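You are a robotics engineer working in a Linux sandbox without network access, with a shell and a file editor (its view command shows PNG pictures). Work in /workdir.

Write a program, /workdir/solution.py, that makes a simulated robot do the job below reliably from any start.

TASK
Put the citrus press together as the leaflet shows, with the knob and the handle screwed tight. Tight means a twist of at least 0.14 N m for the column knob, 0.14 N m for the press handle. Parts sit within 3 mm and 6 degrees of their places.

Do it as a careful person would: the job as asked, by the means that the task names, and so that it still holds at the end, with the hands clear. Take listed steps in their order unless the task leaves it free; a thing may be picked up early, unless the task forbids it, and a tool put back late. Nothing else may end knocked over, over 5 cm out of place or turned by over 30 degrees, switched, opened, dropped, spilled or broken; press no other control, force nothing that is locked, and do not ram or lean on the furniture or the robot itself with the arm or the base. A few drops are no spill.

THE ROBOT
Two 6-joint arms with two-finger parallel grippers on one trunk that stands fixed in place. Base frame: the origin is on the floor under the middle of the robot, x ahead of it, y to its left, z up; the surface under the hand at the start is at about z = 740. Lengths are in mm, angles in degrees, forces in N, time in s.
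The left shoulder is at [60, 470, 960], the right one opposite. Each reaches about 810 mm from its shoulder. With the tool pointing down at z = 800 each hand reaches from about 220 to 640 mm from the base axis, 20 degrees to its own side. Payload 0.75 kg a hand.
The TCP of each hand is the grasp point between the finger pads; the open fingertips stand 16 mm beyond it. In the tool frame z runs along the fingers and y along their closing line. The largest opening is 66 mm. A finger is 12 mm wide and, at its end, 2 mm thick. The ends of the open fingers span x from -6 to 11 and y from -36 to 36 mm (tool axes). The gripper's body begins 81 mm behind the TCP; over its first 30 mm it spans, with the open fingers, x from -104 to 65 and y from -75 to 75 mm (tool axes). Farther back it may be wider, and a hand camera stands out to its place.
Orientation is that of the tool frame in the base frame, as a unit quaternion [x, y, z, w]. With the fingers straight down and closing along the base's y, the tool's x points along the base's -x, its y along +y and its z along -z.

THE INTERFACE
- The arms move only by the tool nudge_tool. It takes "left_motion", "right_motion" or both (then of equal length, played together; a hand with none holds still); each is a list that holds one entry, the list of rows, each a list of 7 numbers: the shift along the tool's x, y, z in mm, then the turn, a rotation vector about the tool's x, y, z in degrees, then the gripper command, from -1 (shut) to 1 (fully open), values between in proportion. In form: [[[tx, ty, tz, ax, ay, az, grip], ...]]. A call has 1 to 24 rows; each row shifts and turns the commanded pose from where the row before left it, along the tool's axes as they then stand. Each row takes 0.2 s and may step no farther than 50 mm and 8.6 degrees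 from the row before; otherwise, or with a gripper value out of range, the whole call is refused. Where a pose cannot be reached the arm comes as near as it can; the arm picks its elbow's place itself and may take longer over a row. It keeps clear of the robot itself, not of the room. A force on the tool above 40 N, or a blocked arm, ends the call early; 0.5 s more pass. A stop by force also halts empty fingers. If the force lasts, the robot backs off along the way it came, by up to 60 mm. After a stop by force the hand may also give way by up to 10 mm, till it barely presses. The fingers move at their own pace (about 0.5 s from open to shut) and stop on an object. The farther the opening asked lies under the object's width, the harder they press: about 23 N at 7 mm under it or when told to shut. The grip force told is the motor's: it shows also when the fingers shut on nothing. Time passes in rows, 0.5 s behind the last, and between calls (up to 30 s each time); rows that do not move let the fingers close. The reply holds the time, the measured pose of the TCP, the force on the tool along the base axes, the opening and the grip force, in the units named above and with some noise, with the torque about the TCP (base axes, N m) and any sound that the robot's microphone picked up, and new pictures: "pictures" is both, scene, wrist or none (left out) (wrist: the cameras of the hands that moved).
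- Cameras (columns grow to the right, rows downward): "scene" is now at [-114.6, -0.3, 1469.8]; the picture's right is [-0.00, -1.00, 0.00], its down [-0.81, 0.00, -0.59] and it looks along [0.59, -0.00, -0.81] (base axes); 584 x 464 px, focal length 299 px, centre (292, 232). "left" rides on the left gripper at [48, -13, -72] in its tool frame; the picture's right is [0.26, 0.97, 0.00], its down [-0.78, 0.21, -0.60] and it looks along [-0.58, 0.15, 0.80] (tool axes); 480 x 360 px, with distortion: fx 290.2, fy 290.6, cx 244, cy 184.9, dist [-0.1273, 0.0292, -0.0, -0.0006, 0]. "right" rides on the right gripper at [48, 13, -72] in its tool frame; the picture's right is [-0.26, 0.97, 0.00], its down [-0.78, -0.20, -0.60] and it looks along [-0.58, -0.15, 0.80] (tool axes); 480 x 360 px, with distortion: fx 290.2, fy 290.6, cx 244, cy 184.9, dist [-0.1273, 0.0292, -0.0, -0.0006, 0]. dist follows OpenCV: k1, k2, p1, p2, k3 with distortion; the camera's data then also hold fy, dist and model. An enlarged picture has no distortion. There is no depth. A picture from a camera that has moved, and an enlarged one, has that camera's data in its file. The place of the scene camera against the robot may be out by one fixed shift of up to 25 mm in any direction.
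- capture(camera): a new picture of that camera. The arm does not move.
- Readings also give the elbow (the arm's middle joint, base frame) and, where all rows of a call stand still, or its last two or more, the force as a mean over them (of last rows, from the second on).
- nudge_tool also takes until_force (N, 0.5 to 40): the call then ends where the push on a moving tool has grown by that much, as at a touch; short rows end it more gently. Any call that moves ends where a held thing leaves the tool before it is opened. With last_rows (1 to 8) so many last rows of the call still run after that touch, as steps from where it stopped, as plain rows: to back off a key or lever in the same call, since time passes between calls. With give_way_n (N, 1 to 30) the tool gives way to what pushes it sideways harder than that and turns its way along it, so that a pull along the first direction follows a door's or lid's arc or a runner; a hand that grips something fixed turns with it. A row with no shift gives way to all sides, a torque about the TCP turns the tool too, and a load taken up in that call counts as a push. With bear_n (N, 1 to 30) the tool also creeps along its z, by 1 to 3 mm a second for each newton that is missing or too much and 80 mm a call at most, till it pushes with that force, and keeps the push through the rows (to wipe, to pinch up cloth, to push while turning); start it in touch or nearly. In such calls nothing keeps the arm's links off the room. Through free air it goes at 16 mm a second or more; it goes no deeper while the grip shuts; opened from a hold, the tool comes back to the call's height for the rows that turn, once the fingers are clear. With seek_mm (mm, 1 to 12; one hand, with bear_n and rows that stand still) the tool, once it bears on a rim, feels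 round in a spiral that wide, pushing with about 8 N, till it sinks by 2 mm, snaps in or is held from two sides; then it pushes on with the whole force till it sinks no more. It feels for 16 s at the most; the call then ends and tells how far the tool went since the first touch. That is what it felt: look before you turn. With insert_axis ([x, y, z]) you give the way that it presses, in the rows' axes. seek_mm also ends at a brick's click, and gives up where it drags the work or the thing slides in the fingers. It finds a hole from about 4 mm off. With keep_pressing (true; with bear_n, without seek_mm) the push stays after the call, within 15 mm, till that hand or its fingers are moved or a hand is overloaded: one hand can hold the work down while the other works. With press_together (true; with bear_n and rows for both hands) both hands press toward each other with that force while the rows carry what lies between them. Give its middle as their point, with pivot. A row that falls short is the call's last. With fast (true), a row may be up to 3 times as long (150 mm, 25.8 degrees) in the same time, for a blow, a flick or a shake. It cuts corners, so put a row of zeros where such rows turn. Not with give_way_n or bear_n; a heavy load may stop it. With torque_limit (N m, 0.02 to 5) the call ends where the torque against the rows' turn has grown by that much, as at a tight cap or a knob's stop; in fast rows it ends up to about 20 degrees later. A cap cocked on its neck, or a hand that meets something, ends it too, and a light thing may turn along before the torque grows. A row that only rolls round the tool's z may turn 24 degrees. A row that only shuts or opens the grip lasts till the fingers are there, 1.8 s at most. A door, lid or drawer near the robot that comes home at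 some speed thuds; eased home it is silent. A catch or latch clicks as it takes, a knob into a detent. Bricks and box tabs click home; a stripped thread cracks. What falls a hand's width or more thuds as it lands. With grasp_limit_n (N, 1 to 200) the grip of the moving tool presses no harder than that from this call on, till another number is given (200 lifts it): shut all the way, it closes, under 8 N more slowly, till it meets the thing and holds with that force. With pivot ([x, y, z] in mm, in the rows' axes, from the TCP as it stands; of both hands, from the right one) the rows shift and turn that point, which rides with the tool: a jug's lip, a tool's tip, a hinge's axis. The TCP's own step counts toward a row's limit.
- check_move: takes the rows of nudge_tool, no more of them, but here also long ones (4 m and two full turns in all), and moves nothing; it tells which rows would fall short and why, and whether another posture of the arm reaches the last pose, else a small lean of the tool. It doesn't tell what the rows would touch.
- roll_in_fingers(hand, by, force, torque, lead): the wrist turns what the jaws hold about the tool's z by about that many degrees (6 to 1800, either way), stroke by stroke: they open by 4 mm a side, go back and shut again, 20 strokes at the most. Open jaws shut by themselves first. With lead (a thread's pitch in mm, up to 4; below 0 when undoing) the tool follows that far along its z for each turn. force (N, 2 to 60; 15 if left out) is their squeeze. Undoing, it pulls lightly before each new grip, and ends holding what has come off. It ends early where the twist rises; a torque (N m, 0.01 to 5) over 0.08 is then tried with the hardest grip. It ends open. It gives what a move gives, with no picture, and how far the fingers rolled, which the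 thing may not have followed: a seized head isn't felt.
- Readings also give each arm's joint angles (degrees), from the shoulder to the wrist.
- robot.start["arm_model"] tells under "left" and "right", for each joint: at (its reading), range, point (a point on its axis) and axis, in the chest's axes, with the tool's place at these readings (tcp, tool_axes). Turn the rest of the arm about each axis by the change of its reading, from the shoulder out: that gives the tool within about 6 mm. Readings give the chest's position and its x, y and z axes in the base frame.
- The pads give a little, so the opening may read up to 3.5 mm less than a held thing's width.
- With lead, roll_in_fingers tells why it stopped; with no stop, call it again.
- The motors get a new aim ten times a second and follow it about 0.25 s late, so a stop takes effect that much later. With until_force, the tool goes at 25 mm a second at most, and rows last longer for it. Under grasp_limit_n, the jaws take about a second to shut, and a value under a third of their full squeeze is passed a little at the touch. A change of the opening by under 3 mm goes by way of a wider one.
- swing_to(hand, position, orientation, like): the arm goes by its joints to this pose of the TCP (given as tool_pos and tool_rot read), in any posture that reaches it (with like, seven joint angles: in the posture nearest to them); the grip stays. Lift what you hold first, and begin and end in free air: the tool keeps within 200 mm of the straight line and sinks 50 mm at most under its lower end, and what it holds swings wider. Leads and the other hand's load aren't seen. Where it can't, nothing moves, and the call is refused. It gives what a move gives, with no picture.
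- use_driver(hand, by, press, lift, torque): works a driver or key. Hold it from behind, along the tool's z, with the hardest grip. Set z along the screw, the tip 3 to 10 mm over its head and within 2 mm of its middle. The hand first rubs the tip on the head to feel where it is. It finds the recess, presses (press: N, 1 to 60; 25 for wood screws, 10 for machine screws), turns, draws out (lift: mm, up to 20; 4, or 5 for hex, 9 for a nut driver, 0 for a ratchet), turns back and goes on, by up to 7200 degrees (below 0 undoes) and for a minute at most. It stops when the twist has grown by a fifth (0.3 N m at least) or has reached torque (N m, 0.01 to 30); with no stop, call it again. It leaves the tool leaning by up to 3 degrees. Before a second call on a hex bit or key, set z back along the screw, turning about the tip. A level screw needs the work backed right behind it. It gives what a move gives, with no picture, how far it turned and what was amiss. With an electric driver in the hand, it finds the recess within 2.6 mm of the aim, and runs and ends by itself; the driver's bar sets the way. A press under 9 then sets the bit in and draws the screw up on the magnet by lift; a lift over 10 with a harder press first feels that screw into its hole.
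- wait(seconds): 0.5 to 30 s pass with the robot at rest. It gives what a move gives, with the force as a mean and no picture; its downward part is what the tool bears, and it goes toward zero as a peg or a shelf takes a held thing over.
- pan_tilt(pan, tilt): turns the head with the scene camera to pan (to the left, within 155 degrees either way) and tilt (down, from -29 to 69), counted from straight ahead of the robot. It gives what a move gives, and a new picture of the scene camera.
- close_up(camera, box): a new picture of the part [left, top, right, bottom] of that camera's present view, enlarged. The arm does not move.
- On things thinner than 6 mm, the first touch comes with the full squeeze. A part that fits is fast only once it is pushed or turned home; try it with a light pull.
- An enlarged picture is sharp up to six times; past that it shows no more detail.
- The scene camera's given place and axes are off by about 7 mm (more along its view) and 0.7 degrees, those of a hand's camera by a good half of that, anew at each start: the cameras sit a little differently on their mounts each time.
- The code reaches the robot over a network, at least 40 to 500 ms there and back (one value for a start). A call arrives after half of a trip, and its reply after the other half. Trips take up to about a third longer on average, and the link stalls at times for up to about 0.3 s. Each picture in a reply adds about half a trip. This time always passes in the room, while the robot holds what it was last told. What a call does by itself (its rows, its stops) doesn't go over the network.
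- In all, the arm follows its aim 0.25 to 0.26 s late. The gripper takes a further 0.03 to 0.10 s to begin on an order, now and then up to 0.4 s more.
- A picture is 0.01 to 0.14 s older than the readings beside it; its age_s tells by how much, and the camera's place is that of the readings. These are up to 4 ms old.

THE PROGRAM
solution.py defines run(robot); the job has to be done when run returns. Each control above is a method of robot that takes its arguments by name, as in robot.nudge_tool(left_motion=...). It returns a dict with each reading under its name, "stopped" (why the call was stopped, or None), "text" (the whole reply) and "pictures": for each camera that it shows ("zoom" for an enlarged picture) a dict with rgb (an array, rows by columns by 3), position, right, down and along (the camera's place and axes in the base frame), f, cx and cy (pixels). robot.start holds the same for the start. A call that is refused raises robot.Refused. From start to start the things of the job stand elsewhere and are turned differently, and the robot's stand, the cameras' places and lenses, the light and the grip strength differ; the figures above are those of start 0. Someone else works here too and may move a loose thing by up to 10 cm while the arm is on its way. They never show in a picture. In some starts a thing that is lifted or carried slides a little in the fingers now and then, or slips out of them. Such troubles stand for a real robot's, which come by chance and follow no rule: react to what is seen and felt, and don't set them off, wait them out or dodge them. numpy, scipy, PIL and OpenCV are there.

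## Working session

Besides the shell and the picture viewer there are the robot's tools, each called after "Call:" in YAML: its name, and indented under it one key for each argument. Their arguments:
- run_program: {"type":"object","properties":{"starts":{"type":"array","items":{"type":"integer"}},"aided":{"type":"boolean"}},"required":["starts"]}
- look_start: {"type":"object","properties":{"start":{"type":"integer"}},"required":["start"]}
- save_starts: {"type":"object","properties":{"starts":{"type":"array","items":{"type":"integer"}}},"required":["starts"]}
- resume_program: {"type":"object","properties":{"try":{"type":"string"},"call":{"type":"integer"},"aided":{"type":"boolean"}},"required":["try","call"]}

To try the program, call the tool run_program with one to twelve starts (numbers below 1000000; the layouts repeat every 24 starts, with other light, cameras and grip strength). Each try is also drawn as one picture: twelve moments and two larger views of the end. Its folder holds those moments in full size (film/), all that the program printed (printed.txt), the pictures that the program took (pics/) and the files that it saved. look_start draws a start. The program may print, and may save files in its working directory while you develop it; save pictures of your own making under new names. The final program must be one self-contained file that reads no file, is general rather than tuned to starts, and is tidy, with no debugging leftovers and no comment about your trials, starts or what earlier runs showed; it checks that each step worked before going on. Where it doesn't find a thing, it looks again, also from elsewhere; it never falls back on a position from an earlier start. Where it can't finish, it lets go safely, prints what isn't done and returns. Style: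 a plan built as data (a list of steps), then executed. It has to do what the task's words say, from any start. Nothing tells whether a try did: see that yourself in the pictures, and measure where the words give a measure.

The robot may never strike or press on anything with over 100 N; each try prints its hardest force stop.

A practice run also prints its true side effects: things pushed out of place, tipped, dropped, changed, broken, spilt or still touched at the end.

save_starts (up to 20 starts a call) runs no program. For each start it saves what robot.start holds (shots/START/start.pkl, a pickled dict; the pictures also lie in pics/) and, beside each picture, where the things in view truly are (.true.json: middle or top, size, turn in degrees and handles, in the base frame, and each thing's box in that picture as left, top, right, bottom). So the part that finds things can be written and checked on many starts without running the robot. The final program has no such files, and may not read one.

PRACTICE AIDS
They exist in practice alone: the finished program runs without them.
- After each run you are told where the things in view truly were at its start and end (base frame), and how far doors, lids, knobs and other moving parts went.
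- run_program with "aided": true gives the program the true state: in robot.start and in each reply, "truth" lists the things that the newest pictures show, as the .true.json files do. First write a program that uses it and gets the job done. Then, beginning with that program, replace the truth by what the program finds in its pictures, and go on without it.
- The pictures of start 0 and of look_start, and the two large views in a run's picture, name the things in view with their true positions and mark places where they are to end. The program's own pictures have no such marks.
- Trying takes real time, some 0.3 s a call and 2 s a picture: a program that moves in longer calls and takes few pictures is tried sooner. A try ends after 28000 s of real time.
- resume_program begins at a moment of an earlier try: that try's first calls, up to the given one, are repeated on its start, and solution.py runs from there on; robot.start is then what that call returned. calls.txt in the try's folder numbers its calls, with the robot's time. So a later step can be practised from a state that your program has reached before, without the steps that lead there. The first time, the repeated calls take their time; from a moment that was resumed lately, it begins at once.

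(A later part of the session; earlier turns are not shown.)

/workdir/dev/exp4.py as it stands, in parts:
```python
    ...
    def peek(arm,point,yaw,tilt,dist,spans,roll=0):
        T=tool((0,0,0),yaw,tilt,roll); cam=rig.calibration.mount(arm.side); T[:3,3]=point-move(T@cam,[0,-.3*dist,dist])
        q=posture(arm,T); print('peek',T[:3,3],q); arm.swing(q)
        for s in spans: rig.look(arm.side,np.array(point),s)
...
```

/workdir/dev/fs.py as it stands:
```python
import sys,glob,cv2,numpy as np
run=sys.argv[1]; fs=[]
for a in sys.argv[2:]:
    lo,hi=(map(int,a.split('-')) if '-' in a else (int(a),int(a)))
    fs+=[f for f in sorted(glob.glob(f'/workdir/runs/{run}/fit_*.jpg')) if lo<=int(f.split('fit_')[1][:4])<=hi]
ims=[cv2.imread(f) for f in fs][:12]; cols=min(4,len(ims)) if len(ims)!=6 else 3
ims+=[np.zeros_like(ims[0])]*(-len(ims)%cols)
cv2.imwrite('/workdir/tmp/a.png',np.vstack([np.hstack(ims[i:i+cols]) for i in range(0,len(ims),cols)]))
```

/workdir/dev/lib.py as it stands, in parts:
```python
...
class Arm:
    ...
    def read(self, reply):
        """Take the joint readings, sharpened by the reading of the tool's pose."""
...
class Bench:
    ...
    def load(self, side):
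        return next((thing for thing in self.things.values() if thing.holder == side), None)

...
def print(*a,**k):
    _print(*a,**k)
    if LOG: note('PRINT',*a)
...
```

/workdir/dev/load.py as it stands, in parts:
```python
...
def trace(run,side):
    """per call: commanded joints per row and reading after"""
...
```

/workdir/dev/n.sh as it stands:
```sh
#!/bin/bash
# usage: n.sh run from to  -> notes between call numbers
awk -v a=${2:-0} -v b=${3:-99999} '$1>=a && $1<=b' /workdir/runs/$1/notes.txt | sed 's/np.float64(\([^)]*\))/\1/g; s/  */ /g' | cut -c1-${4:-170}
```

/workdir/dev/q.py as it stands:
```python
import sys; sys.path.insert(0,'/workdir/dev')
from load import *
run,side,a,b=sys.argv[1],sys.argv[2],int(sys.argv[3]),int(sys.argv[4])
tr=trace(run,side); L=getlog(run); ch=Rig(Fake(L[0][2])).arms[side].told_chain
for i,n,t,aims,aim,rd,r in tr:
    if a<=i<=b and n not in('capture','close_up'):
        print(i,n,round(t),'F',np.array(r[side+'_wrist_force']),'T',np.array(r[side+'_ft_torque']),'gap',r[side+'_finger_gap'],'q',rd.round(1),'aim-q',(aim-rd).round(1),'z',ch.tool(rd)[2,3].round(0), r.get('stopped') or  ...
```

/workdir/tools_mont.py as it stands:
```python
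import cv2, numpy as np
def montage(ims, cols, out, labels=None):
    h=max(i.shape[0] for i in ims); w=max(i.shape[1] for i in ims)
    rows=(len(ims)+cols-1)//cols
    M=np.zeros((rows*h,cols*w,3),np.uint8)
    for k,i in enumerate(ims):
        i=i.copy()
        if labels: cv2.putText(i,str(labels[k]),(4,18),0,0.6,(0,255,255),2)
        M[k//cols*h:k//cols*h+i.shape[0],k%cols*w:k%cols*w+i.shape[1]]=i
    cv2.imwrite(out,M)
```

```bash
cd /workdir && for s in 14 23 17 18 9 11; do echo == $s; grep -n "PRINT\|!!\|trace\|PLAN\|STATE\|END" runs/031_start$s/notes.txt | cut -d: -f2- | cut -c1-170; done | grep -v "STATE [a-z]*_down"
```

```text
== 14
99 182s STATE start
113 241s PLAN sleeve L120w36 0.0 [ 22.6  32.8 139.8  56.2 -56.3  -7.2]
181 363s STATE sleeve_on
201 402s PLAN cup L12w57 0.3 [57.3 46.3 72.1  0.5 49.5 -4.9]
247 461s STATE cup_on
265 495s PLAN bracket L54w42 1.0 [ 30.5  36.9 122.2  45.8 -38.  -18.7]
341 593s STATE bracket_on
359 629s PLAN funnel R42w3 0.4 [24.  37.3 99.  41.  68.6 42.4]
400 692s STATE funnel_on
416 724s PLAN strainer L24w46 1.5 [  52.5   58.7   55.9  -14.2   43.7 -149. ]
469 809s STATE strainer_on
487 857s PLAN spring L54w35 1.4 [ 24.4  60.2  56.9  64.8  36.  -87.5]
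542 942s STATE spring_on
562 986s PLAN head L30w22 L24w22 2.7 [ 29.3  60.2  49.6 -30.9  57.4  73.3]
584 1025s !! nudge_tool stopped in row 4 (left hand): the force on the tool passed its limit at 40 N (the readings are from after the stop); the commanded pose is now the
584 1025s PRINT With the head: the left arm stopped: stopped in row 4 (left hand): the force on the tool passed its limit at 40 N (the readings are from after the stop); 
584 1025s trace send < play < travel < travel < bring < set_down < fit_part < do
596 1038s PRINT With the head: the hand has no room to put the head down.
596 1038s trace bring < mount < fit_part < do
629 1096s PLAN head L30w22 0.0 [ 35.1  22.8 127.  -61.6  31.6 119.5]
682 1164s STATE head_on
701 1198s PLAN knob R60w32 2.7 [ 33.4  35.4 141.6   4.6 -57.3  -0.4]
720 1225s PRINT With the knob: the hand has no room to put the knob down.
720 1225s trace bring < mount < fit_part < do
733 1240s PRINT With the knob: the hand has no room to put the knob down.
733 1240s trace bring < mount < fit_part < do
784 1336s PLAN knob R72w32 0.8 [ 34.1  27.2 115.    0.6  34.    6.2]
829 1397s STATE knob_on
834 1410s PLAN knob L36w32 90.0 [ 46.4  19.3  78.  -28.5  56.3  49.8]
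1045 1924s STATE knob_tight
1062 1955s PLAN handle R90w26 0.7 [ 25.3  34.  100.7  -0.8  44.6 -75.4]
1111 2017s STATE handle_on
1118 2036s PLAN handle L24w26 90.0 [ 50.6  11.   80.7 -16.7  69.   41. ]
1295 2404s STATE handle_tight
1295 2404s PRINT The press is put together.
1299 2416s END cpu 337 real 3879 rss 310
== 23
99 188s STATE start
113 251s PLAN sleeve L72w36 0.9 [ 43.2  49.5  91.5  33.8 -37.3 -21.9]
170 337s STATE sleeve_on
192 383s PLAN cup R18w57 0.3 [58.6 39.8 86.  -0.2 36.  -0.6]
238 441s STATE cup_on
256 480s PLAN bracket L30w8 L54w42 8.0 [  26.1   61.9   50.8  -12.9   38.9 -156.2]
278 533s !! swing_to stopped (left hand): the held thing left the tool; the commanded pose is now the measured one None
278 533s PRINT With the bracket: the left arm stopped: stopped (left hand): the held thing left the tool; the commanded pose is now the measured one.
278 533s trace send < swing < travel < travel < bring < set_down < fit_part < do
285 540s PRINT Also, the bracket is not in the hand.
303 573s PLAN bracket L54w42 1.8 [ 46.8  40.5 111.6  43.1 -30.8 -23.3]
356 647s STATE bracket_on
374 680s PLAN funnel R12w3 0.0 [ 20.2  21.5 117.   -1.6  53.2  -5.3]
422 750s STATE funnel_on
440 790s PLAN strainer R12w46 1.1 [  32.5   45.1   80.5  -12.6   46.5 -124.4]
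490 876s STATE strainer_on
508 922s PLAN spring L60w35 0.7 [ 10.9  31.3 145.8 -30.9 -57.9   1.5]
563 1026s STATE spring_on
581 1057s PLAN head L18w22 R48w22 2.7 [  8.9  51.5  63.7  19.1  58.1 -74.5]
627 1136s PLAN head R48w22 0.7 [ 54.5  61.1  56.1  53.6  32.1 -74.3]
644 1165s !! nudge_tool stopped in row 5 (right hand): the force on the tool passed its limit at 40 N (the readings are from after the stop); the commanded pose is now th
644 1165s PRINT With the head: the right arm stopped: stopped in row 5 (right hand): the force on the tool passed its limit at 40 N (the readings are from after the stop)
644 1165s trace send < play < travel < travel < bring < mount < fit_part < do
650 1171s !! nudge_tool stopped in row 5 (right hand): the force on the tool passed its limit at 40 N (the readings are from after the stop); the commanded pose is now th
650 1171s PRINT With the head: the right arm stopped: stopped in row 5 (right hand): the force on the tool passed its limit at 40 N (the readings are from after the stop)
650 1171s trace send < play < travel < travel < park < survey < fit_part < do
691 1232s PLAN head R48w22 0.0 [-20.3  40.7 102.   28.8  79.4  23.1]
750 1310s STATE head_on
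767 1344s PLAN knob R60w32 0.6 [ 11.9  29.3 113.1  17.6  43.4  52.1]
814 1413s STATE knob_on
819 1427s PLAN knob R48w32 75.0 [ 31.9  32.7  61.5  35.5  48.9 -51.9]
1081 2076s STATE knob_tight
1097 2106s PLAN handle R42w26 0.0 [   4.2   48.4   75.5   48.7   62.4 -111.5]
1149 2176s STATE handle_on
1154 2191s PLAN handle R48w26 90.0 [ 33.9  19.9  76.6  40.7  52.8 -62. ]
1328 2618s STATE handle_tight
1328 2618s PRINT The press is put together.
1332 2630s END cpu 285 real 4065 rss 310
== 17
99 185s STATE start
111 247s PLAN sleeve L72w36 1.1 [ 39.5  37.3 124.8  32.3 -57.  -10. ]
128 283s !! nudge_tool stopped in row 8 (left hand): the held thing left the tool; the commanded pose is now the measured one None
128 283s PRINT With the sleeve: the left arm stopped: stopped in row 8 (left hand): the held thing left the tool; the commanded pose is now the measured one.
128 283s trace send < play < follow < guide < slide < lift < pick < fit_part < do
135 290s PRINT Also, the sleeve is not in the hand.
152 319s PLAN sleeve L72w36 1.1 [   6.5   51.4   86.2   76.6   77.7 -137. ]
206 401s STATE sleeve_on
227 455s PLAN cup L36w57 0.4 [ 25.1  49.2  73.7  43.1  40.3 101.5]
272 510s STATE cup_on
292 555s PLAN bracket L42w42 L54w42 5.3 [  32.5   60.3   58.3  -39.7   28.1 -123.3]
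339 645s PLAN bracket L54w42 2.0 [ 42.8  52.1  83.  -36.3  88.3 149. ]
356 674s !! nudge_tool stopped in row 14 (left hand): the held thing left the tool; the commanded pose is now the measured one None
356 674s PRINT With the bracket: the left arm stopped: stopped in row 14 (left hand): the held thing left the tool; the commanded pose is now the measured one.
356 674s trace send < play < travel < travel < bring < mount < fit_part < do
363 682s PRINT Also, the bracket is not in the hand.
377 704s PRINT With the bracket: the bracket is not at its place.
377 704s trace see_at_place < fit_part < do
414 806s PLAN bracket L42w42 L54w42 5.0 [ 22.   35.1 121.2 -61.6 -33.1  26.7]
463 902s PLAN bracket L54w42 2.0 [ 41.   44.4 101.5 -81.8  50.6 137.1]
505 962s PRINT With the bracket: the left arm cannot reach.
505 962s trace line < guide < mount < fit_part < do
522 988s PRINT With the bracket: the hand has no room to put the bracket down.
522 988s trace bring < mount < fit_part < do
555 1044s PLAN bracket L60w42 4.0 [  16.2   62.2   64.7   49.8   91.5 -135.4]
621 1138s STATE bracket_on
641 1177s PLAN funnel R36w3 0.2 [ 43.1  44.8  72.4  -2.5  57.  107.8]
681 1234s STATE funnel_on
697 1263s PLAN strainer R36w46 1.5 [ 41.7  52.2  73.8 -47.2  42.8  89.7]
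745 1335s STATE strainer_on
763 1378s PLAN spring R72w35 0.8 [ 58.8  53.4  86.3  -2.2 -31.6   1.4]
782 1414s !! nudge_tool stopped in row 9 (right hand): the held thing left the tool; the commanded pose is now the measured one None
782 1414s PRINT With the spring: the right arm stopped: stopped in row 9 (right hand): the held thing left the tool; the commanded pose is now the measured one.
782 1414s trace send < play < travel < travel < bring < mount < fit_part < do
790 1421s PRINT Also, the spring is not in the hand.
806 1446s PRINT With the spring: the spring is not at its place.
806 1446s trace see_at_place < fit_part < do
841 1562s PLAN spring L84w35 0.7 [ 37.5  40.7  88.    7.   49.8 109.9]
916 1680s STATE spring_on
931 1712s PLAN head L0w22 L66w22 3.1 [   8.5   23.5  116.6    0.6   39.6 -140.7]
972 1785s PLAN head L60w22 1.0 [ 28.7  34.1 134.2  -1.5 -48.7   0.4]
1049 1884s STATE head_on
1069 1926s PLAN knob R60w32 1.9 [ 17.5  39.4 122.7  24.6 -43.3  -8.4]
1118 1995s STATE knob_on
1124 2013s PLAN knob R66w32 30.0 [ 37.   46.4  47.4  30.3  22.9 -34.2]
1615 3220s STATE knob_tight
1637 3268s PLAN handle R66w26 0.1 [ 11.   40.5 114.2  14.1 -41.3  -6.7]
1730 3383s STATE handle_on
1735 3398s PLAN handle L102w26 90.0 [ 56.7  44.2  70.2  57.9 -61.3 -52.4]
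1896 3809s STATE handle_tight
1896 3809s PRINT The press is put together.
1902 3827s END cpu 559 real 5661 rss 319
== 18
99 197s STATE start
111 255s PLAN sleeve L60w36 0.1 [ 24.2  37.5 116.5 -52.2  74.5 156.6]
164 347s STATE sleeve_on
181 384s PLAN cup L12w57 0.3 [58.6 46.6 71.2 -0.2 49.9  0.7]
228 452s STATE cup_on
246 490s PLAN bracket L54w42 1.1 [ 28.3  32.8 138.5  18.4 -45.6  -3.3]
300 579s STATE bracket_on
318 620s PLAN funnel R36w3 0.2 [ 59.1  47.3  75.1 -28.   82.4 -42.1]
373 704s STATE funnel_on
387 733s PLAN strainer R36w46 1.5 [ 56.6  49.   81.8 -51.1  39.7 -85.3]
437 822s STATE strainer_on
454 874s PLAN spring L36w35 0.0 [ 29.3  49.5  73.1 -39.9  65.8 113. ]
504 956s STATE spring_on
522 991s PLAN head L18w22 0.0 [-1.4 42.6 82.   1.1 37.2 -3. ]
568 1060s STATE head_on
584 1092s PLAN knob R162w24 4.2 [40.1 46.3 76.2  5.  73.1 18.4]
603 1138s PRINT With the knob: the hand has no room to put the knob down.
603 1138s trace bring < set_down < fit_part < do
615 1156s PRINT With the knob: the hand has no room to put the knob down.
615 1156s trace bring < mount < fit_part < do
672 1285s PLAN knob L126w24 L90w32 7.7 [  62.    50.3   85.2 -117.2   14.   -52.6]
721 1396s PLAN knob L78w32 0.3 [ 28.2  27.2 116.3  14.   32.7 106.9]
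774 1482s STATE knob_on
782 1507s PLAN knob L24w32 90.0 [ 47.   17.7  76.3 -14.9  65.7  38.1]
1002 2031s STATE knob_tight
1019 2064s PLAN handle R66w26 0.0 [ 23.   33.7 139.2 -26.3 -59.5   3.1]
1071 2150s STATE handle_on
1076 2165s PLAN handle L12w26 90.0 [50.9 10.4 78.8 -7.1 79.9 33.8]
1256 2563s STATE handle_tight
1256 2563s PRINT The press is put together.
1262 2580s END cpu 313 real 3941 rss 306
== 9
99 220s STATE start
111 288s PLAN sleeve L66w36 0.2 [ 40.4  46.5 100.3  74.7 -52.  -35.3]
192 446s STATE sleeve_on
209 497s PLAN cup L6w57 0.3 [ 61.   37.5  89.    0.6  47.7 -10.8]
216 509s PRINT With the cup: the cup is not where it was.
216 509s trace approach < pick < fit_part < do
235 562s PLAN cup L6w57 0.3 [62.8 45.5 73.3 -0.6 55.   1.5]
281 635s STATE cup_on
299 677s PLAN bracket L54w42 1.0 [  12.6   42.1  108.3   43.2   74.  -155.1]
352 785s STATE bracket_on
370 830s PLAN funnel R42w3 0.4 [ 59.   51.1  70.8 -39.8  77.  -56.6]
413 907s STATE funnel_on
428 941s PLAN strainer R42w46 1.9 [ 56.7  50.7  81.1 -62.3  30.4  93.6]
442 980s !! nudge_tool stopped in row 1 (right hand): the held thing left the tool; the commanded pose is now the measured one None
442 980s PRINT With the strainer: the right arm stopped: stopped in row 1 (right hand): the held thing left the tool; the commanded pose is now the measured one.
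442 980s trace send < play < fingers < lift < pick < fit_part < do
450 990s PRINT Also, the strainer is not in the hand.
465 1043s PLAN strainer R36w46 1.9 [ 55.2  51.2  77.5 -47.9  40.  -89.8]
514 1138s STATE strainer_on
531 1185s PLAN spring L36w35 0.0 [ 28.1  48.2  76.4 -44.9  53.4 100.2]
582 1280s STATE spring_on
600 1319s PLAN head L48w22 0.0 [ 12.2  25.  142.3  49.5 -39.  -13.1]
666 1437s STATE head_on
685 1481s PLAN knob R12w32 R12w32 L30w32 2.3 [19.  39.4 92.4 -0.1 37.   2.4]
728 1571s PLAN knob R12w32 L30w32 2.3 [ 17.4  39.6  92.    6.7  38.  -23.8]
776 1671s PLAN knob L30w32 0.3 [ 63.7  50.3  73.9 -36.2  42.5  76.2]
827 1760s STATE knob_on
834 1781s PLAN knob L42w32 90.0 [ 47.1  20.7  78.8 -36.   52.3  58.5]
1078 2421s STATE knob_tight
1096 2460s PLAN handle R66w26 0.2 [ 26.8  44.1 105.7 -29.7 -38.   16.4]
1157 2561s STATE handle_on
1163 2579s PLAN handle L24w26 90.0 [ 49.5  14.7  75.8 -15.5  69.9  38.2]
1334 2998s STATE handle_tight
1334 2998s PRINT The press is put together.
1339 3015s END cpu 351 real 4304 rss 300
== 11
99 194s STATE start
113 263s PLAN sleeve L60w36 0.0 [ 46.3  35.5 123.1 -52.8 -45.2  19.9]
169 356s STATE sleeve_on
188 396s PLAN cup L24w57 0.3 [59.4 49.2 69.3  0.6 37.5 -1. ]
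234 463s STATE cup_on
251 497s PLAN bracket L54w42 0.9 [ 15.2  37.3 123.  -54.1 -40.3  20.1]
330 610s STATE bracket_on
347 644s PLAN funnel R30w3 0.0 [41.2 37.4 92.5 -3.8 79.6 -5.8]
394 716s STATE funnel_on
411 756s PLAN strainer R30w46 1.3 [ 51.2  48.2  79.9 -40.6  45.9 -86.6]
459 847s STATE strainer_on
476 894s PLAN spring L42w35 0.0 [ 29.8  49.1  77.8 -55.8  33.6  86.4]
526 975s STATE spring_on
542 1002s PLAN head L42w22 0.0 [ 17.4  24.2 138.2 -82.7  40.9 -26.8]
559 1037s !! nudge_tool stopped in row 14 (left hand): the held thing left the tool; the commanded pose is now the measured one None
559 1037s PRINT With the head: the left arm stopped: stopped in row 14 (left hand): the held thing left the tool; the commanded pose is now the measured one.
559 1037s trace send < play < travel < travel < bring < mount < fit_part < do
566 1044s PRINT Also, the head is not in the hand.
579 1062s PRINT With the head: the head is not at its place.
579 1062s trace see_at_place < fit_part < do
595 1090s PLAN head L42w22 0.0 [-10.5  42.3  94.9 -19.6  81.7 -20.3]
642 1154s STATE head_on
659 1191s PLAN knob R96w32 0.3 [  33.7   44.7   85.   -32.3   33.9 -113.1]
707 1261s STATE knob_on
715 1284s PLAN knob L48w32 90.0 [ 52.6  27.   71.7 -43.8  53.2  65.9]
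996 1910s STATE knob_tight
1013 1942s PLAN handle R60w26 0.0 [ 16.5  30.5 134.5   1.7 -45.3  -0.6]
1069 2024s STATE handle_on
1074 2039s PLAN handle L36w26 90.0 [ 56.3  16.1  77.7 -26.6  59.3  48.8]
1243 2458s STATE handle_tight
1243 2458s PRINT The press is put together.
1249 2476s END cpu 261 real 3759 rss 310
```

```bash
cd /workdir && cat > dev/ends2.py <<'E'
import sys,glob,pickle,re; sys.path.insert(0,'dev')
import numpy as np
np.set_printoptions(precision=1,suppress=True,linewidth=200)
for run in sys.argv[1:]:
  for d in sorted(glob.glob(f'runs/{run}_*')):
    if 'put together' not in open(d+'/printed.txt').read(): continue
    notes=open(d+'/notes.txt').read()
    marks={int(m[1]):m[2] for m in re.finditer(r'^(\d+) \d+s STATE (cup_on|funnel_on|strainer_on|head_on|knob_tight|handle_tight)$',notes,re.M)}
    h=open(d+'/log.stream','rb'); t={}; i=0; out={k:[] for k in ('juice cup','juice funnel','strainer cone')}
    while h.peek(1):
        n,k,r=pickle.load(h)
        for x in r.get('truth',[]): t[x['name']]=x
        if i in marks:
            b=t['press base']; a=np.radians(b['yaw']-90); R=np.array([[np.cos(a),np.sin(a)],[-np.sin(a),np.cos(a)]])
            for k in out:
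                p=R@(np.array(t[k]['centre'][:2])-b['centre'][:2])+[60.5-95,0]
                if np.hypot(*p)<9 and marks[i] in (k.split()[0 if k[0]=='s' else 1]+'_on','head_on','handle_tight'): out[k].append(f'{p[0]:4.1f},{p[1]:4.1f}')
        i+=1
    own=[]
    for p in('cup','funnel','strainer'):
        m=re.findall(rf'sight {p} \[([^\]]*)\]',notes)[-1].split(); own.append(f'{float(m[0]):4.1f},{float(m[1]):4.1f}')
    print(d[5:].ljust(12),' | '.join(f'[{o}] '+' '.join(v) for o,v in zip(own,out.values())))
E
python3 dev/ends2.py 030 031
```

```text
030_start10  [-1.4,-1.3] -0.5,-0.2 -1.5,-0.6 -0.5,-0.6 | [-0.5, 1.5] -0.5, 1.4 -1.5, 1.4 -1.5, 1.4 | [-0.8, 0.9] -1.5, 2.4 -1.5, 2.4 -1.5, 2.4
030_start13  [-0.8, 0.9] -1.5, 1.0 -1.5, 1.0 -1.5, 1.0 | [-0.5,-1.1]  0.5,-1.0  0.5,-1.0  0.5,-1.0 | [ 0.1,-0.9]  1.5,-1.0  0.5,-1.0  1.5,-2.0
030_start16  [ 0.3, 0.4] -0.5, 1.0 -0.5, 1.0 -0.5, 1.0 | [-0.7, 0.3]  1.5,-0.0  1.5,-0.0  0.5, 1.0 | [-0.1, 0.1]  1.5,-0.0  1.5,-0.0  1.5, 1.0
030_start2   [-0.4,-0.7] -0.5,-1.0 -0.5,-1.0 -0.5,-0.8 | [-0.4, 0.1] -0.5,-0.0 -0.5,-0.0 -0.5,-0.8 | [-1.2,-0.3] -0.5,-0.0 -0.5,-0.0 -0.5, 0.2
030_start21  [-0.7, 1.3] -1.5, 1.4 -1.5, 1.4 -1.4, 1.8 | [ 0.0,-1.5] -0.5,-0.6 -0.5,-0.6 -0.5,-1.2 | [-0.5,-1.4] -0.5,-2.6 -0.5,-1.6 -0.6,-2.2
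030_start4   [-0.9, 0.0] -0.3,-0.2 -0.3,-0.2 -0.4, 0.0 | [ 0.7,-1.0]  0.6,-1.3  1.0, 1.7  0.6,-0.1 | [ 1.8,-0.3]  3.0, 1.4  3.0, 1.4  2.7, 0.8
030_start6   [-1.2,-0.1] -1.5,-0.4 -1.5,-0.4 -1.4,-0.7 | [-1.2,-0.5] -1.5,-1.4 -1.5,-0.4 -0.4,-0.6 | [ 1.0,-0.1]  0.5,-0.4  0.5,-0.4  1.6,-0.5
031_start0   [-1.4,-0.9] -1.3,-1.2 -1.3,-1.2 -1.3,-1.2 | [-1.0, 0.3] -1.0, 0.8 -1.0, 0.8 -1.1,-0.2 | [-0.9,-1.1] -1.1,-0.2 -1.1,-0.2 -1.1,-0.2
031_start1   [ 0.8, 0.1]  0.5,-0.0  0.5,-0.0 -0.4,-0.2 | [-0.9, 0.6] -0.5, 1.0 -0.5, 1.0 -1.5, 0.7 | [-1.3,-0.4] -0.5, 1.0 -0.5, 1.0 -1.5, 0.7
031_start11  [-0.9, 0.3] -1.5,-0.0 -0.5,-0.0 -0.5, 0.6 | [ 0.0,-1.2]  0.5,-1.0  0.5,-1.0  0.5,-1.4 | [-1.2,-0.8] -0.5,-2.0 -0.5,-2.0 -0.5,-1.4
031_start14  [-1.0, 1.0] -1.5, 0.6 -1.5, 1.2 -0.5, 0.8 | [ 0.0,-0.1] -1.5, 0.2 -1.5, 1.2 -0.5, 0.8 | [-0.3, 1.3] -1.6, 2.2 -1.6, 2.2 -0.5, 1.8
031_start17  [ 1.0, 0.9]  0.6, 0.4  0.5, 1.1  0.7, 0.7 | [-0.1,-1.0] -0.3,-1.0 -0.3,-1.0 -1.0,-0.8 | [ 0.3,-1.4]  0.8,-1.9  0.8,-1.9 -0.7,-1.8
031_start18  [ 0.2, 1.5] -0.3, 0.8 -0.3, 0.8  0.6, 1.9 | [ 0.5, 0.3] -0.1,-0.2 -0.1,-0.2  0.7, 0.9 | [-0.1,-0.3]  0.9,-0.1  0.9,-0.1  1.8, 0.1
031_start23  [-1.3,-1.2] -2.5,-1.7 -2.5,-1.7 -2.5,-1.4 | [ 0.2, 0.2] -0.4, 0.2 -1.5,-0.7 -1.5,-0.4 | [-1.4,-0.1] -1.5,-0.7 -2.5,-0.7 -1.5,-0.4
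031_start3   [-0.8, 0.2] -1.5,-0.0 -0.5,-0.0 -1.5,-0.0 | [-0.7,-0.1] -0.5,-0.0 -0.5,-1.0 -1.5,-2.0 | [-1.2,-0.2] -1.5,-1.0 -1.5,-1.0 -1.5,-2.0
031_start5   [ 0.6,-0.9] -0.5, 1.0 -0.5, 1.0 -0.5, 1.0 | [-1.1,-0.3]  1.5,-0.0  1.5,-0.0  1.5,-0.0 | [-0.1, 0.9]  2.5,-0.0  2.5, 1.0  2.5, 1.0
031_start7   [ 0.7,-2.2] -1.4,-0.3 -1.4,-0.3 -0.4,-0.2 | [ 0.3,-0.8] -0.4,-0.2 -0.4,-0.2  0.6,-0.2 | [-0.6,-1.3]  0.6,-1.2  0.6,-1.2  0.7,-2.2
031_start8   [-1.1,-0.3] -2.1,-0.1 -2.1,-0.1 -2.1,-0.1 | [-0.9,-0.0] -0.1,-0.4 -0.1,-0.4 -0.1,-0.4 | [ 0.1,-0.1]  1.0, 0.5  0.9,-0.5  1.0, 0.5
031_start9   [ 0.1,-0.2] -0.5,-0.0 -0.5,-0.0 -0.5,-0.0 | [-0.1,-1.6]  0.5, 1.0  0.5, 1.0  0.5,-0.0 | [ 1.0,-0.1]  2.5, 1.0  2.5, 1.0  2.5,-0.0
```

```bash
cd /workdir && dev/n.sh 031_start14 562 600; python3 dev/q.py 031_start14 left 578 590; dev/n.sh 031_start23 627 692; python3 dev/q.py 031_start23 right 638 656
```

```text
562 986s PLAN head L30w22 L24w22 2.7 [ 29.3 60.2 49.6 -30.9 57.4 73.3]
569 999s refit head [51] like 45/56
569 999s approach moved [ 0.2 0.1 -0.3]
576 1012s at grip [-0.1 1.3 -0.4 -0.3 -0. 0.1]
577 1012s gap 23.5 22
578 1015s slide [-2.7 0.1 -6.8]
579 1017s slide [-3.2 1.2 -7.7]
583 1019s refit head [39] like 26/50
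583 1019s refit head [40, 21, 21, 15, 16, 35, 40, 37, 39] like 23/43
583 1019s refit head [40, 6, 10, 7, 8, 11, 12, 19, 5, 7, 9, 24, 9, 11, 12] like 30/48
583 1019s in hand [ 0.3 1.3 -0.1 0.1 0.2 0.1]
583 1019s bring [ 6.6 30.8 109.6 33.3 56.7 -136.1] [ 6.7 23.3 108.9 30.8 63.7 -131. ]
584 1025s !! nudge_tool stopped in row 4 (left hand): the force on the tool passed its limit at 40 N (the readings are from after the stop); the commanded pose is now the
584 1025s PRINT With the head: the left arm stopped: stopped in row 4 (left hand): the force on the tool passed its limit at 40 N (the readings are from after the stop); 
584 1025s trace send < play < travel < travel < bring < set_down < fit_part < do
588 1027s refit head [44] like 30/52
588 1027s refit head [44, 15, 39, 17, 16, 27, 44, 44, 45] like 24/49
588 1027s in hand [-0.2 -0.1 0.6 -0.1 -0.2 -0. ]
596 1038s base 0.58 [ 0.1 0.2 0.1 0. 0. -0.1]
596 1038s survey leaf62 base70 peg 80 dryi90 hand65T90 head64T150 knob40 missing [] cpu 237 real 2000
596 1038s PRINT With the head: the hand has no room to put the head down.
596 1038s trace bring < mount < fit_part < do
600 1042s refit head [48] like 38/45
600 1042s refit head [48, 10, 19, 13, 8, 31, 37, 47, 47] like 39/45
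600 1042s in hand [-0.3 -0. -0.5 -0.2 -0.3 0.2]
578 nudge_tool 1015 F [ 6.5 -4.7 -5.6] T [0.23 0.17 0.12] gap 23.5 q [ 30.4  58.3  49.5 -32.4  59.8  70.7] aim-q [-0.  -2.3 -0.5 -0.5 -0.1  0. ] z 806.0 
579 nudge_tool 1017 F [-0.9  0.6 -6. ] T [-0.24 -0.16 -0.1 ] gap 23.5 q [ 30.4  55.6  49.7 -31.7  62.3  69.5] aim-q [ 0.  -2.2 -0.9 -0.4 -0.  -0.3] z 832.0 
580 nudge_tool 1018 F [-6.2  5.1 -4.8] T [-0.22 -0.2  -0.14] gap 23.5 q [ 30.5  55.6  49.6 -31.7  62.5  69.4] aim-q [-0.  -2.2 -0.9 -0.4 -0.3 -0.2] z 833.0 
581 wait 1019 F [-5.4  4.1 -4.5] T [-0.23 -0.18 -0.14] gap 23.5 q [ 30.5  55.6  49.5 -31.7  62.5  69.4] aim-q [-0.  -2.2 -0.8 -0.4 -0.3 -0.2] z 833.0 
584 nudge_tool 1025 F [-15.8   7.7  -2.5] T [-0.29 -0.19 -0.06] gap 23.5 q [ 27.2  53.4  53.9 -27.9  61.5  75. ] aim-q [-12.6 -23.8  24.   27.6   0.6 -74.9] z 826.0 stopped in row 4 (left hand): the force on the tool passed its limit at 40 N (the readings are from after the stop); the commanded pose is now the measured one
585 swing_to 1026 F [ 3.4 -2.  -3.1] T [0.14 0.04 0.02] gap 23.5 q [ 27.2  53.3  53.8 -27.8  61.5  75. ] aim-q [-0.  -1.8 -0.2 -0.3 -0.2  0.1] z 827.0 
586 wait 1027 F [ 4.  -2.2 -2.4] T [0.12 0.1  0.  ] gap 23.5 q [ 27.2  53.3  53.8 -27.8  61.5  75. ] aim-q [ 0.  -1.8 -0.2 -0.3 -0.2  0.1] z 827.0 
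589 swing_to 1030 F [ 3.1 -0.8 -2.1] T [0.1  0.06 0.  ] gap 23.5 q [ 27.1  53.4  53.8 -27.8  61.5  75. ] aim-q [ 0.  -1.8 -0.2 -0.4 -0.2  0.1] z 826.0 
590 nudge_tool 1033 F [15.  -2.1 -2. ] T [ 0.03 -0.33 -0.07] gap 23.5 q [  5.5  20.5  77.5 -17.4  76.1  40.9] aim-q [-0.2 -3.3  0.1  0.1  0.3 -0.3] z 989.0 
627 1136s PLAN head R48w22 0.7 [ 54.5 61.1 56.1 53.6 32.1 -74.3]
634 1149s refit head [65] like 46/46
634 1149s approach moved [ 0.6 1. -0.7]
636 1154s at grip [-0.1 -0. 0.6 -0.2 -0. -0.3]
637 1155s gap 23.6 22
638 1158s slide [ -1.6 -2.9 -12. ]
639 1160s slide [ -0.8 -2.2 -10.7]
643 1162s refit head [51] like 21/54
643 1162s in hand [ 0.1 -0.1 -0.3 1.2 -0.3 -0.6]
643 1162s bring [ 52.7 29.7 73.6 -45.8 49.9 71.3] [ 52.7 27.7 63.2 -39.8 59.1 61. ]
644 1165s !! nudge_tool stopped in row 5 (right hand): the force on the tool passed its limit at 40 N (the readings are from after the stop); the commanded pose is now th
644 1165s PRINT With the head: the right arm stopped: stopped in row 5 (right hand): the force on the tool passed its limit at 40 N (the readings are from after the stop)
644 1165s trace send < play < travel < travel < bring < mount < fit_part < do
649 1168s refit head [53] like 17/54
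649 1168s in hand [ 0. -0.1 0.2 -0.2 -0.1 0.1]
650 1171s !! nudge_tool stopped in row 5 (right hand): the force on the tool passed its limit at 40 N (the readings are from after the stop); the commanded pose is now th
650 1171s PRINT With the head: the right arm stopped: stopped in row 5 (right hand): the force on the tool passed its limit at 40 N (the readings are from after the stop)
650 1171s trace send < play < travel < travel < park < survey < fit_part < do
655 1174s refit head [50] like 21/57
655 1174s in hand [-0.1 0.1 -0.1 0.2 0.1 -0.1]
655 1174s bring [ -19.5 40.1 102.4 28.4 79.6 -155.6] [ -19.5 32.3 103.1 28. 85.9 -152.2]
662 1191s refit head [25] like 11/26
662 1191s refit head [31, 20, 41, 21, 18, 27, 32, 26, 25] like 12/27
662 1191s in hand [ 1. 0.3 4.2 -1.6 -8.1 0.5]
662 1191s bring [ -18.4 34.6 107.3 27.1 71.7 -154.7] [ -18.4 26.9 107.2 26.1 78.7 -151. ]
667 1197s refit head [61] like 45/43
667 1197s in hand [ 5.1 -0.1 -2.3 0.2 0.6 0.3]
667 1197s bring [ -18. 34.3 108. 27.5 71.9 -155. ] [ -18. 26.5 107.9 26.5 79. -151.3]
669 1197s refit head [61] like 32/34
669 1197s in hand [ 0.5 -0.1 -0.1 -0. 0. 0. ]
683 1220s base 0.62 [-0. 0. 0. -0. -0. -0.]
683 1220s survey leaf60 base76 peg 78 dryi91 hand72 head81 knob39 missing [] cpu 225 real 2152
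689 1228s refit head [70] like 70/67
691 1232s PLAN head R48w22 0.0 [-20.3 40.7 102. 28.8 79.4 23.1]
638 nudge_tool 1158 F [ 9.  12.6 -8. ] T [-0.13  0.1   0.21] gap 23.6 q [ 54.1  60.   55.7  51.1  34.5 -68.1] aim-q [-0.  -2.7 -0.6  0.1  0.1  0.5] z 792.0 
639 nudge_tool 1160 F [ 0.7  1.  -5.9] T [ 0.1   0.01 -0.04] gap 23.6 q [ 54.   56.7  56.5  48.3  36.1 -64.4] aim-q [ 0.  -2.7 -0.4  0.4 -0.1 -0.1] z 821.0 
640 nudge_tool 1161 F [ 2.8  4.  -6.2] T [ 0.07  0.03 -0.02] gap 23.6 q [ 54.   56.7  56.5  48.2  36.1 -64.3] aim-q [ 0.  -2.7 -0.4  0.5 -0.1 -0.2] z 821.0 
641 wait 1162 F [ 2.6  3.7 -5.8] T [0.1 0.  0. ] gap 23.6 q [ 54.   56.7  56.5  48.2  36.1 -64.3] aim-q [ 0.  -2.7 -0.3  0.5 -0.2 -0.2] z 821.0 
644 nudge_tool 1165 F [ 4.   4.3 -0.9] T [-0.19  0.1   0.3 ] gap 23.6 q [ 53.5  56.5  56.5  44.8  37.6 -66.4] aim-q [ -2.5 -40.1  -0.1 -34.6  13.2  17.8] z 817.0 stopped in row 5 (right hand): the force on the tool passed its limit at 40 N (the readings are from after the stop); the commanded pose is now the measured one
645 swing_to 1166 F [ 2.4  2.9 -0.5] T [-0.17  0.1   0.31] gap 23.6 q [ 53.6  56.5  56.5  44.9  37.6 -66.4] aim-q [ -2.5 -40.1  -0.1 -34.7  13.2  17.8] z 817.0 
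646 swing_to 1167 F [ 0.4  1.1 -2.3] T [-0.03  0.14  0.11] gap 23.6 q [ 53.6  56.5  56.6  44.8  37.7 -66.1] aim-q [-0.  -1.8 -0.3  0.5 -0.2 -0.3] z 817.0 
647 wait 1168 F [ 3.1  3.4 -2.3] T [-0.1   0.22  0.15] gap 23.6 q [ 53.6  56.5  56.6  44.8  37.6 -66.1] aim-q [-0.  -1.8 -0.4  0.5 -0.2 -0.3] z 817.0 
650 nudge_tool 1171 F [-3.9 -6.   0. ] T [-0.1   0.3   0.18] gap 23.6 q [ 53.6  56.3  57.3  44.7  40.2 -63. ] aim-q [-26.5 -45.   18.8 -11.9  26.2  27.1] z 812.0 stopped in row 5 (right hand): the force on the tool passed its limit at 40 N (the readings are from after the stop); the commanded pose is now the measured one
651 swing_to 1172 F [-4.2 -6.3 -0.1] T [-0.06  0.32  0.18] gap 23.6 q [ 53.6  56.3  57.3  44.7  40.2 -63. ] aim-q [-26.4 -45.   18.8 -11.9  26.2  27.1] z 812.0 
652 swing_to 1172 F [-2.9 -5.2 -2. ] T [ 0.17 -0.02 -0.1 ] gap 23.6 q [ 53.6  56.3  57.3  44.3  40.2 -62.8] aim-q [-0.  -1.8 -0.3  0.8 -0.1 -0.2] z 811.0 
653 wait 1174 F [-2.4 -5.  -2.4] T [ 0.15  0.   -0.07] gap 23.6 q [ 53.6  56.3  57.3  44.3  40.2 -62.8] aim-q [-0.  -1.8 -0.3  0.8 -0.1 -0.2] z 811.0 
656 nudge_tool 1180 F [ 2.2  2.4 -7.9] T [-0.18  0.23  0.21] gap 23.6 q [ 40.1  31.9  54.1  39.2  19.5 -36.9] aim-q [-0.3 -3.8 -0.4  1.2 -1.  -1.1] z 1166.0 
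```

```bash
cd /workdir && cat > dev/rows.py <<'E'
import sys; sys.path.insert(0,'dev')
from load import *
run,side=sys.argv[1:3]; calls=list(map(int,sys.argv[3:]))
T=trace(run,side); prev=None
for i,n,t,aims,aim,q,r in T:
    if i in calls:
        print(i,n,'t',prev[0],'->',t,'from',prev[1]); print(np.array(aims).round(1)); print('  got',q.round(1),r['text'][:260].replace('\n',' '))
    prev=(t,q.round(1))
E
python3 dev/rows.py 031_start14 left 584 590; python3 dev/rows.py 031_start23 right 644 650 656; grep -n "base" runs/031_start23/notes.txt | grep -v survey | cut -c1-100
```

```text
584 nudge_tool t 1018.8 -> 1025.2 from [ 30.5  55.6  49.5 -31.7  62.5  69.4]
[[ 28.8  51.   50.4 -30.2  62.2  72. ]
 [ 27.2  48.2  51.6 -28.4  62.1  74.4]
 [ 25.5  45.4  52.8 -26.6  61.9  76.9]
 [ 23.9  42.7  54.1 -24.8  61.8  79.3]
 [ 22.2  39.9  55.3 -22.9  61.6  81.8]
 [ 20.6  37.2  56.5 -21.1  61.5  84.2]
 [ 18.9  34.4  57.7 -19.3  61.3  86.7]
 [ 18.8  34.3  58.4 -18.7  61.4  83.7]
 [ 18.5  33.9  59.8 -17.4  61.4  77.8]
 [ 18.2  33.6  61.2 -16.1  61.4  71.8]
 [ 17.9  33.3  62.6 -14.8  61.5  65.8]
 [ 17.6  32.9  64.  -13.4  61.5  59.9]
 [ 17.3  32.6  65.4 -12.1  61.6  53.9]
 [ 17.   32.2  66.8 -10.8  61.6  47.9]
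 [ 16.6  31.9  68.2  -9.5  61.7  41.9]
 [ 16.3  31.6  69.5  -8.2  61.7  36. ]
 [ 16.   31.2  70.9  -6.9  61.8  30. ]
 [ 15.7  30.9  72.3  -5.6  61.8  24. ]
 [ 15.4  30.6  73.7  -4.3  61.9  18. ]
 [ 15.1  30.2  75.1  -3.   61.9  12.1]
 [ 14.8  29.9  76.5  -1.6  62.    6.1]
 [ 14.5  29.6  77.9  -0.3  62.    0.1]]
  got [ 27.2  53.4  53.9 -27.9  61.5  75. ] t: 1025.2 left_tool_pos: [638.4, 265.6, 825.9] left_tool_rot: [-0.306, 0.921, 0.066, 0.233] left_wrist_force: [-15.8, 7.7, -2.5] left_ft_torque: [-0.29, -0.19, -0.06] left_finger_gap: 23.5 left_finger_force: 33.4 left_joint angles: [27.2, 53.4, 0.0, 53.9, -27.
590 nudge_tool t 1029.7 -> 1033.0 from [ 27.1  53.4  53.8 -27.8  61.5  75. ]
[[ 27.1  51.5  53.5 -28.   61.4  75.1]
 [ 25.3  48.7  55.5 -27.1  62.7  72.2]
 [ 23.5  45.8  57.5 -26.2  63.9  69.3]
 [ 21.7  42.9  59.5 -25.3  65.2  66.5]
 [ 19.9  40.1  61.5 -24.4  66.4  63.6]
 [ 18.   37.2  63.5 -23.5  67.6  60.7]
 [ 16.2  34.3  65.5 -22.7  68.9  57.9]
 [ 14.4  31.5  67.5 -21.8  70.1  55. ]
 [ 12.6  28.6  69.5 -20.9  71.4  52.1]
 [ 10.8  25.8  71.5 -20.   72.6  49.2]
 [  8.9  22.9  73.5 -19.1  73.9  46.4]
 [  7.1  20.1  75.6 -18.2  75.1  43.5]
 [  5.3  17.2  77.6 -17.3  76.4  40.6]]
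  got [  5.5  20.5  77.5 -17.4  76.1  40.9] t: 1033.0 left_tool_pos: [543.1, 481.4, 988.8] left_tool_rot: [-0.273, 0.949, 0.116, 0.106] left_wrist_force: [15.0, -2.1, -2.0] left_ft_torque: [0.03, -0.33, -0.07] left_finger_gap: 23.5 left_finger_force: 33.8 left_joint angles: [5.5, 20.5, 0.0, 77.5, -17.4,
644 nudge_tool t 1162.1 -> 1164.9 from [ 54.   56.7  56.5  48.2  36.1 -64.3]
[[ 54.   54.9  56.1  48.6  36.  -64.3]
 [ 53.8  51.9  56.1  46.7  36.9 -65.1]
 [ 53.6  49.   56.   44.8  37.8 -65.9]
 [ 53.3  46.   55.9  43.   38.7 -66.6]
 [ 53.1  43.1  55.8  41.1  39.6 -67.4]
 [ 52.9  40.2  55.7  39.2  40.5 -68.2]
 [ 52.6  37.3  55.7  37.4  41.5 -69. ]
 [ 52.4  34.3  55.6  35.5  42.4 -69.8]
 [ 52.2  31.4  55.5  33.6  43.3 -70.6]
 [ 51.9  28.5  55.4  31.7  44.2 -71.4]
 [ 51.7  25.6  55.4  29.9  45.1 -72.2]
 [ 51.5  22.7  55.3  28.   46.  -72.9]
 [ 51.2  19.8  55.2  26.1  47.  -73.7]
 [ 51.   16.9  55.1  24.2  47.9 -74.5]
 [ 50.8  14.   55.1  22.3  48.8 -75.3]
 [ 50.8  14.3  55.2  21.   49.  -72.3]
 [ 50.9  14.8  55.5  18.3  49.5 -66.4]
 [ 50.9  15.3  55.8  15.6  49.9 -60.4]
 [ 51.   15.9  56.2  12.9  50.3 -54.5]
 [ 51.1  16.4  56.5  10.2  50.8 -48.6]]
  got [ 53.5  56.5  56.5  44.8  37.6 -66.4] t: 1164.9 left_tool_pos: [260.6, 562.6, 1095.8] left_tool_rot: [-0.184, 0.983, 0.005, 0.024] left_wrist_force: [-0.7, 1.4, 0.1] left_ft_torque: [-0.04, -0.1, -0.03] left_finger_gap: 65.6 left_finger_force: 0.0 left_joint angles: [-24.8, -27.5, 0.0, 109.5, 0.1,
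650 nudge_tool t 1167.7 -> 1170.8 from [ 53.6  56.5  56.6  44.8  37.6 -66.1]
[[ 53.5  54.7  56.3  45.1  37.4 -66.1]
 [ 53.5  51.7  56.7  45.7  39.1 -64.5]
 [ 53.5  48.7  57.1  46.2  40.8 -62.9]
 [ 53.5  45.8  57.5  46.8  42.5 -61.2]
 [ 53.4  42.8  57.9  47.3  44.2 -59.6]
 [ 53.4  39.9  58.3  47.8  45.9 -58. ]
 [ 53.4  36.9  58.8  48.4  47.6 -56.3]
 [ 53.3  34.   59.2  48.9  49.3 -54.7]
 [ 53.3  31.   59.6  49.5  50.9 -53.1]
 [ 50.4  28.8  61.4  47.6  52.7 -51.2]
 [ 47.5  26.6  63.3  45.8  54.4 -49.3]
 [ 44.6  24.4  65.1  43.9  56.1 -47.4]
 [ 41.7  22.2  66.9  42.1  57.8 -45.5]
 [ 38.7  20.   68.8  40.2  59.5 -43.5]
 [ 35.8  17.8  70.6  38.4  61.2 -41.6]
 [ 32.9  15.6  72.4  36.5  62.9 -39.7]
 [ 30.   13.5  74.3  34.7  64.7 -37.8]
 [ 27.1  11.3  76.1  32.8  66.4 -35.9]]
  got [ 53.6  56.3  57.3  44.7  40.2 -63. ] t: 1170.8 left_tool_pos: [260.6, 562.5, 1096.2] left_tool_rot: [-0.184, 0.983, 0.005, 0.024] left_wrist_force: [-0.3, 0.6, 0.1] left_ft_torque: [-0.07, -0.06, -0.03] left_finger_gap: 65.6 left_finger_force: 0.0 left_joint angles: [-24.8, -27.5, 0.0, 109.4, 0.0
656 nudge_tool t 1173.7 -> 1180.1 from [ 53.6  56.3  57.3  44.3  40.2 -62.8]
[[ 54.   53.   56.7  44.8  40.  -59.9]
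 [ 54.4  51.5  56.5  45.   40.  -56.9]
 [ 54.8  50.1  56.3  45.3  40.  -54. ]
 [ 55.2  48.6  56.1  45.5  40.  -51. ]
 [ 55.7  47.2  55.8  45.7  40.  -48.1]
 [ 56.1  45.7  55.6  45.9  40.  -45.1]
 [ 56.5  44.2  55.4  46.1  40.  -42.2]
 [ 57.   42.8  55.1  46.3  40.  -39.3]
 [ 57.4  41.3  54.9  46.5  40.  -36.3]
 [ 57.8  39.9  54.7  46.7  40.  -33.4]
 [ 56.2  38.8  54.6  46.1  38.  -33.8]
 [ 54.5  37.7  54.5  45.5  36.1 -34.2]
 [ 52.9  36.6  54.4  44.9  34.1 -34.6]
 [ 51.3  35.5  54.3  44.4  32.2 -35. ]
 [ 49.7  34.5  54.2  43.8  30.2 -35.5]
 [ 48.   33.4  54.1  43.2  28.3 -35.9]
 [ 46.4  32.3  54.   42.7  26.3 -36.3]
 [ 44.8  31.2  54.   42.1  24.4 -36.7]
 [ 43.1  30.2  53.9  41.5  22.4 -37.1]
 [ 41.5  29.1  53.8  41.   20.5 -37.5]
 [ 39.9  28.   53.7  40.4  18.5 -38. ]]
  got [ 40.1  31.9  54.1  39.2  19.5 -36.9] t: 1180.1 left_tool_pos: [260.7, 562.7, 1096.9] left_tool_rot: [-0.183, 0.983, 0.006, 0.024] left_wrist_force: [0.0, -1.2, -0.7] left_ft_torque: [0.04, -0.15, 0.0] left_finger_gap: 65.6 left_finger_force: 0.1 left_joint angles: [-24.8, -27.5, 0.0, 109.3, 0.0, 
3:105 206s base 0.69 [ 1.  -0.2  0.1 -0.   0.   0.2]
31:182 363s base 0.68 [ 1.9  0.5  0.  -0.  -0.   0.1]
53:248 461s base 0.69 [ 1.8  0.4  0.  -0.  -0.   0.2]
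70:293 551s base 0.69 [ 0.2  0.   0.  -0.  -0.  -0. ]
96:366 667s base 0.66 [ 1.9  0.4  0.  -0.  -0.   0.1]
119:432 771s base 0.65 [ 0.2  0.   0.  -0.  -0.  -0. ]
142:500 895s base 0.64 [ 0. -0.  0. -0. -0.  0.]
168:573 1043s base 0.62 [ 0.2  0.1  0.  -0.  -0.   0.3]
183:619 1120s base 0.62 [ 0.1 -0.   0.  -0.  -0.   0. ]
216:683 1220s base 0.62 [-0.  0.  0. -0. -0. -0.]
243:759 1328s base 0.62 [ 0.3 -0.1  0.  -0.  -0.  -0. ]
322:1089 2089s base 0.51 [-4.   2.9  0.   0.  -0.  -0.2]
```

```bash
cd /workdir && python3 dev/fs.py 031_start23 643 649 655 662 667 669
```

```text
(no output)
```

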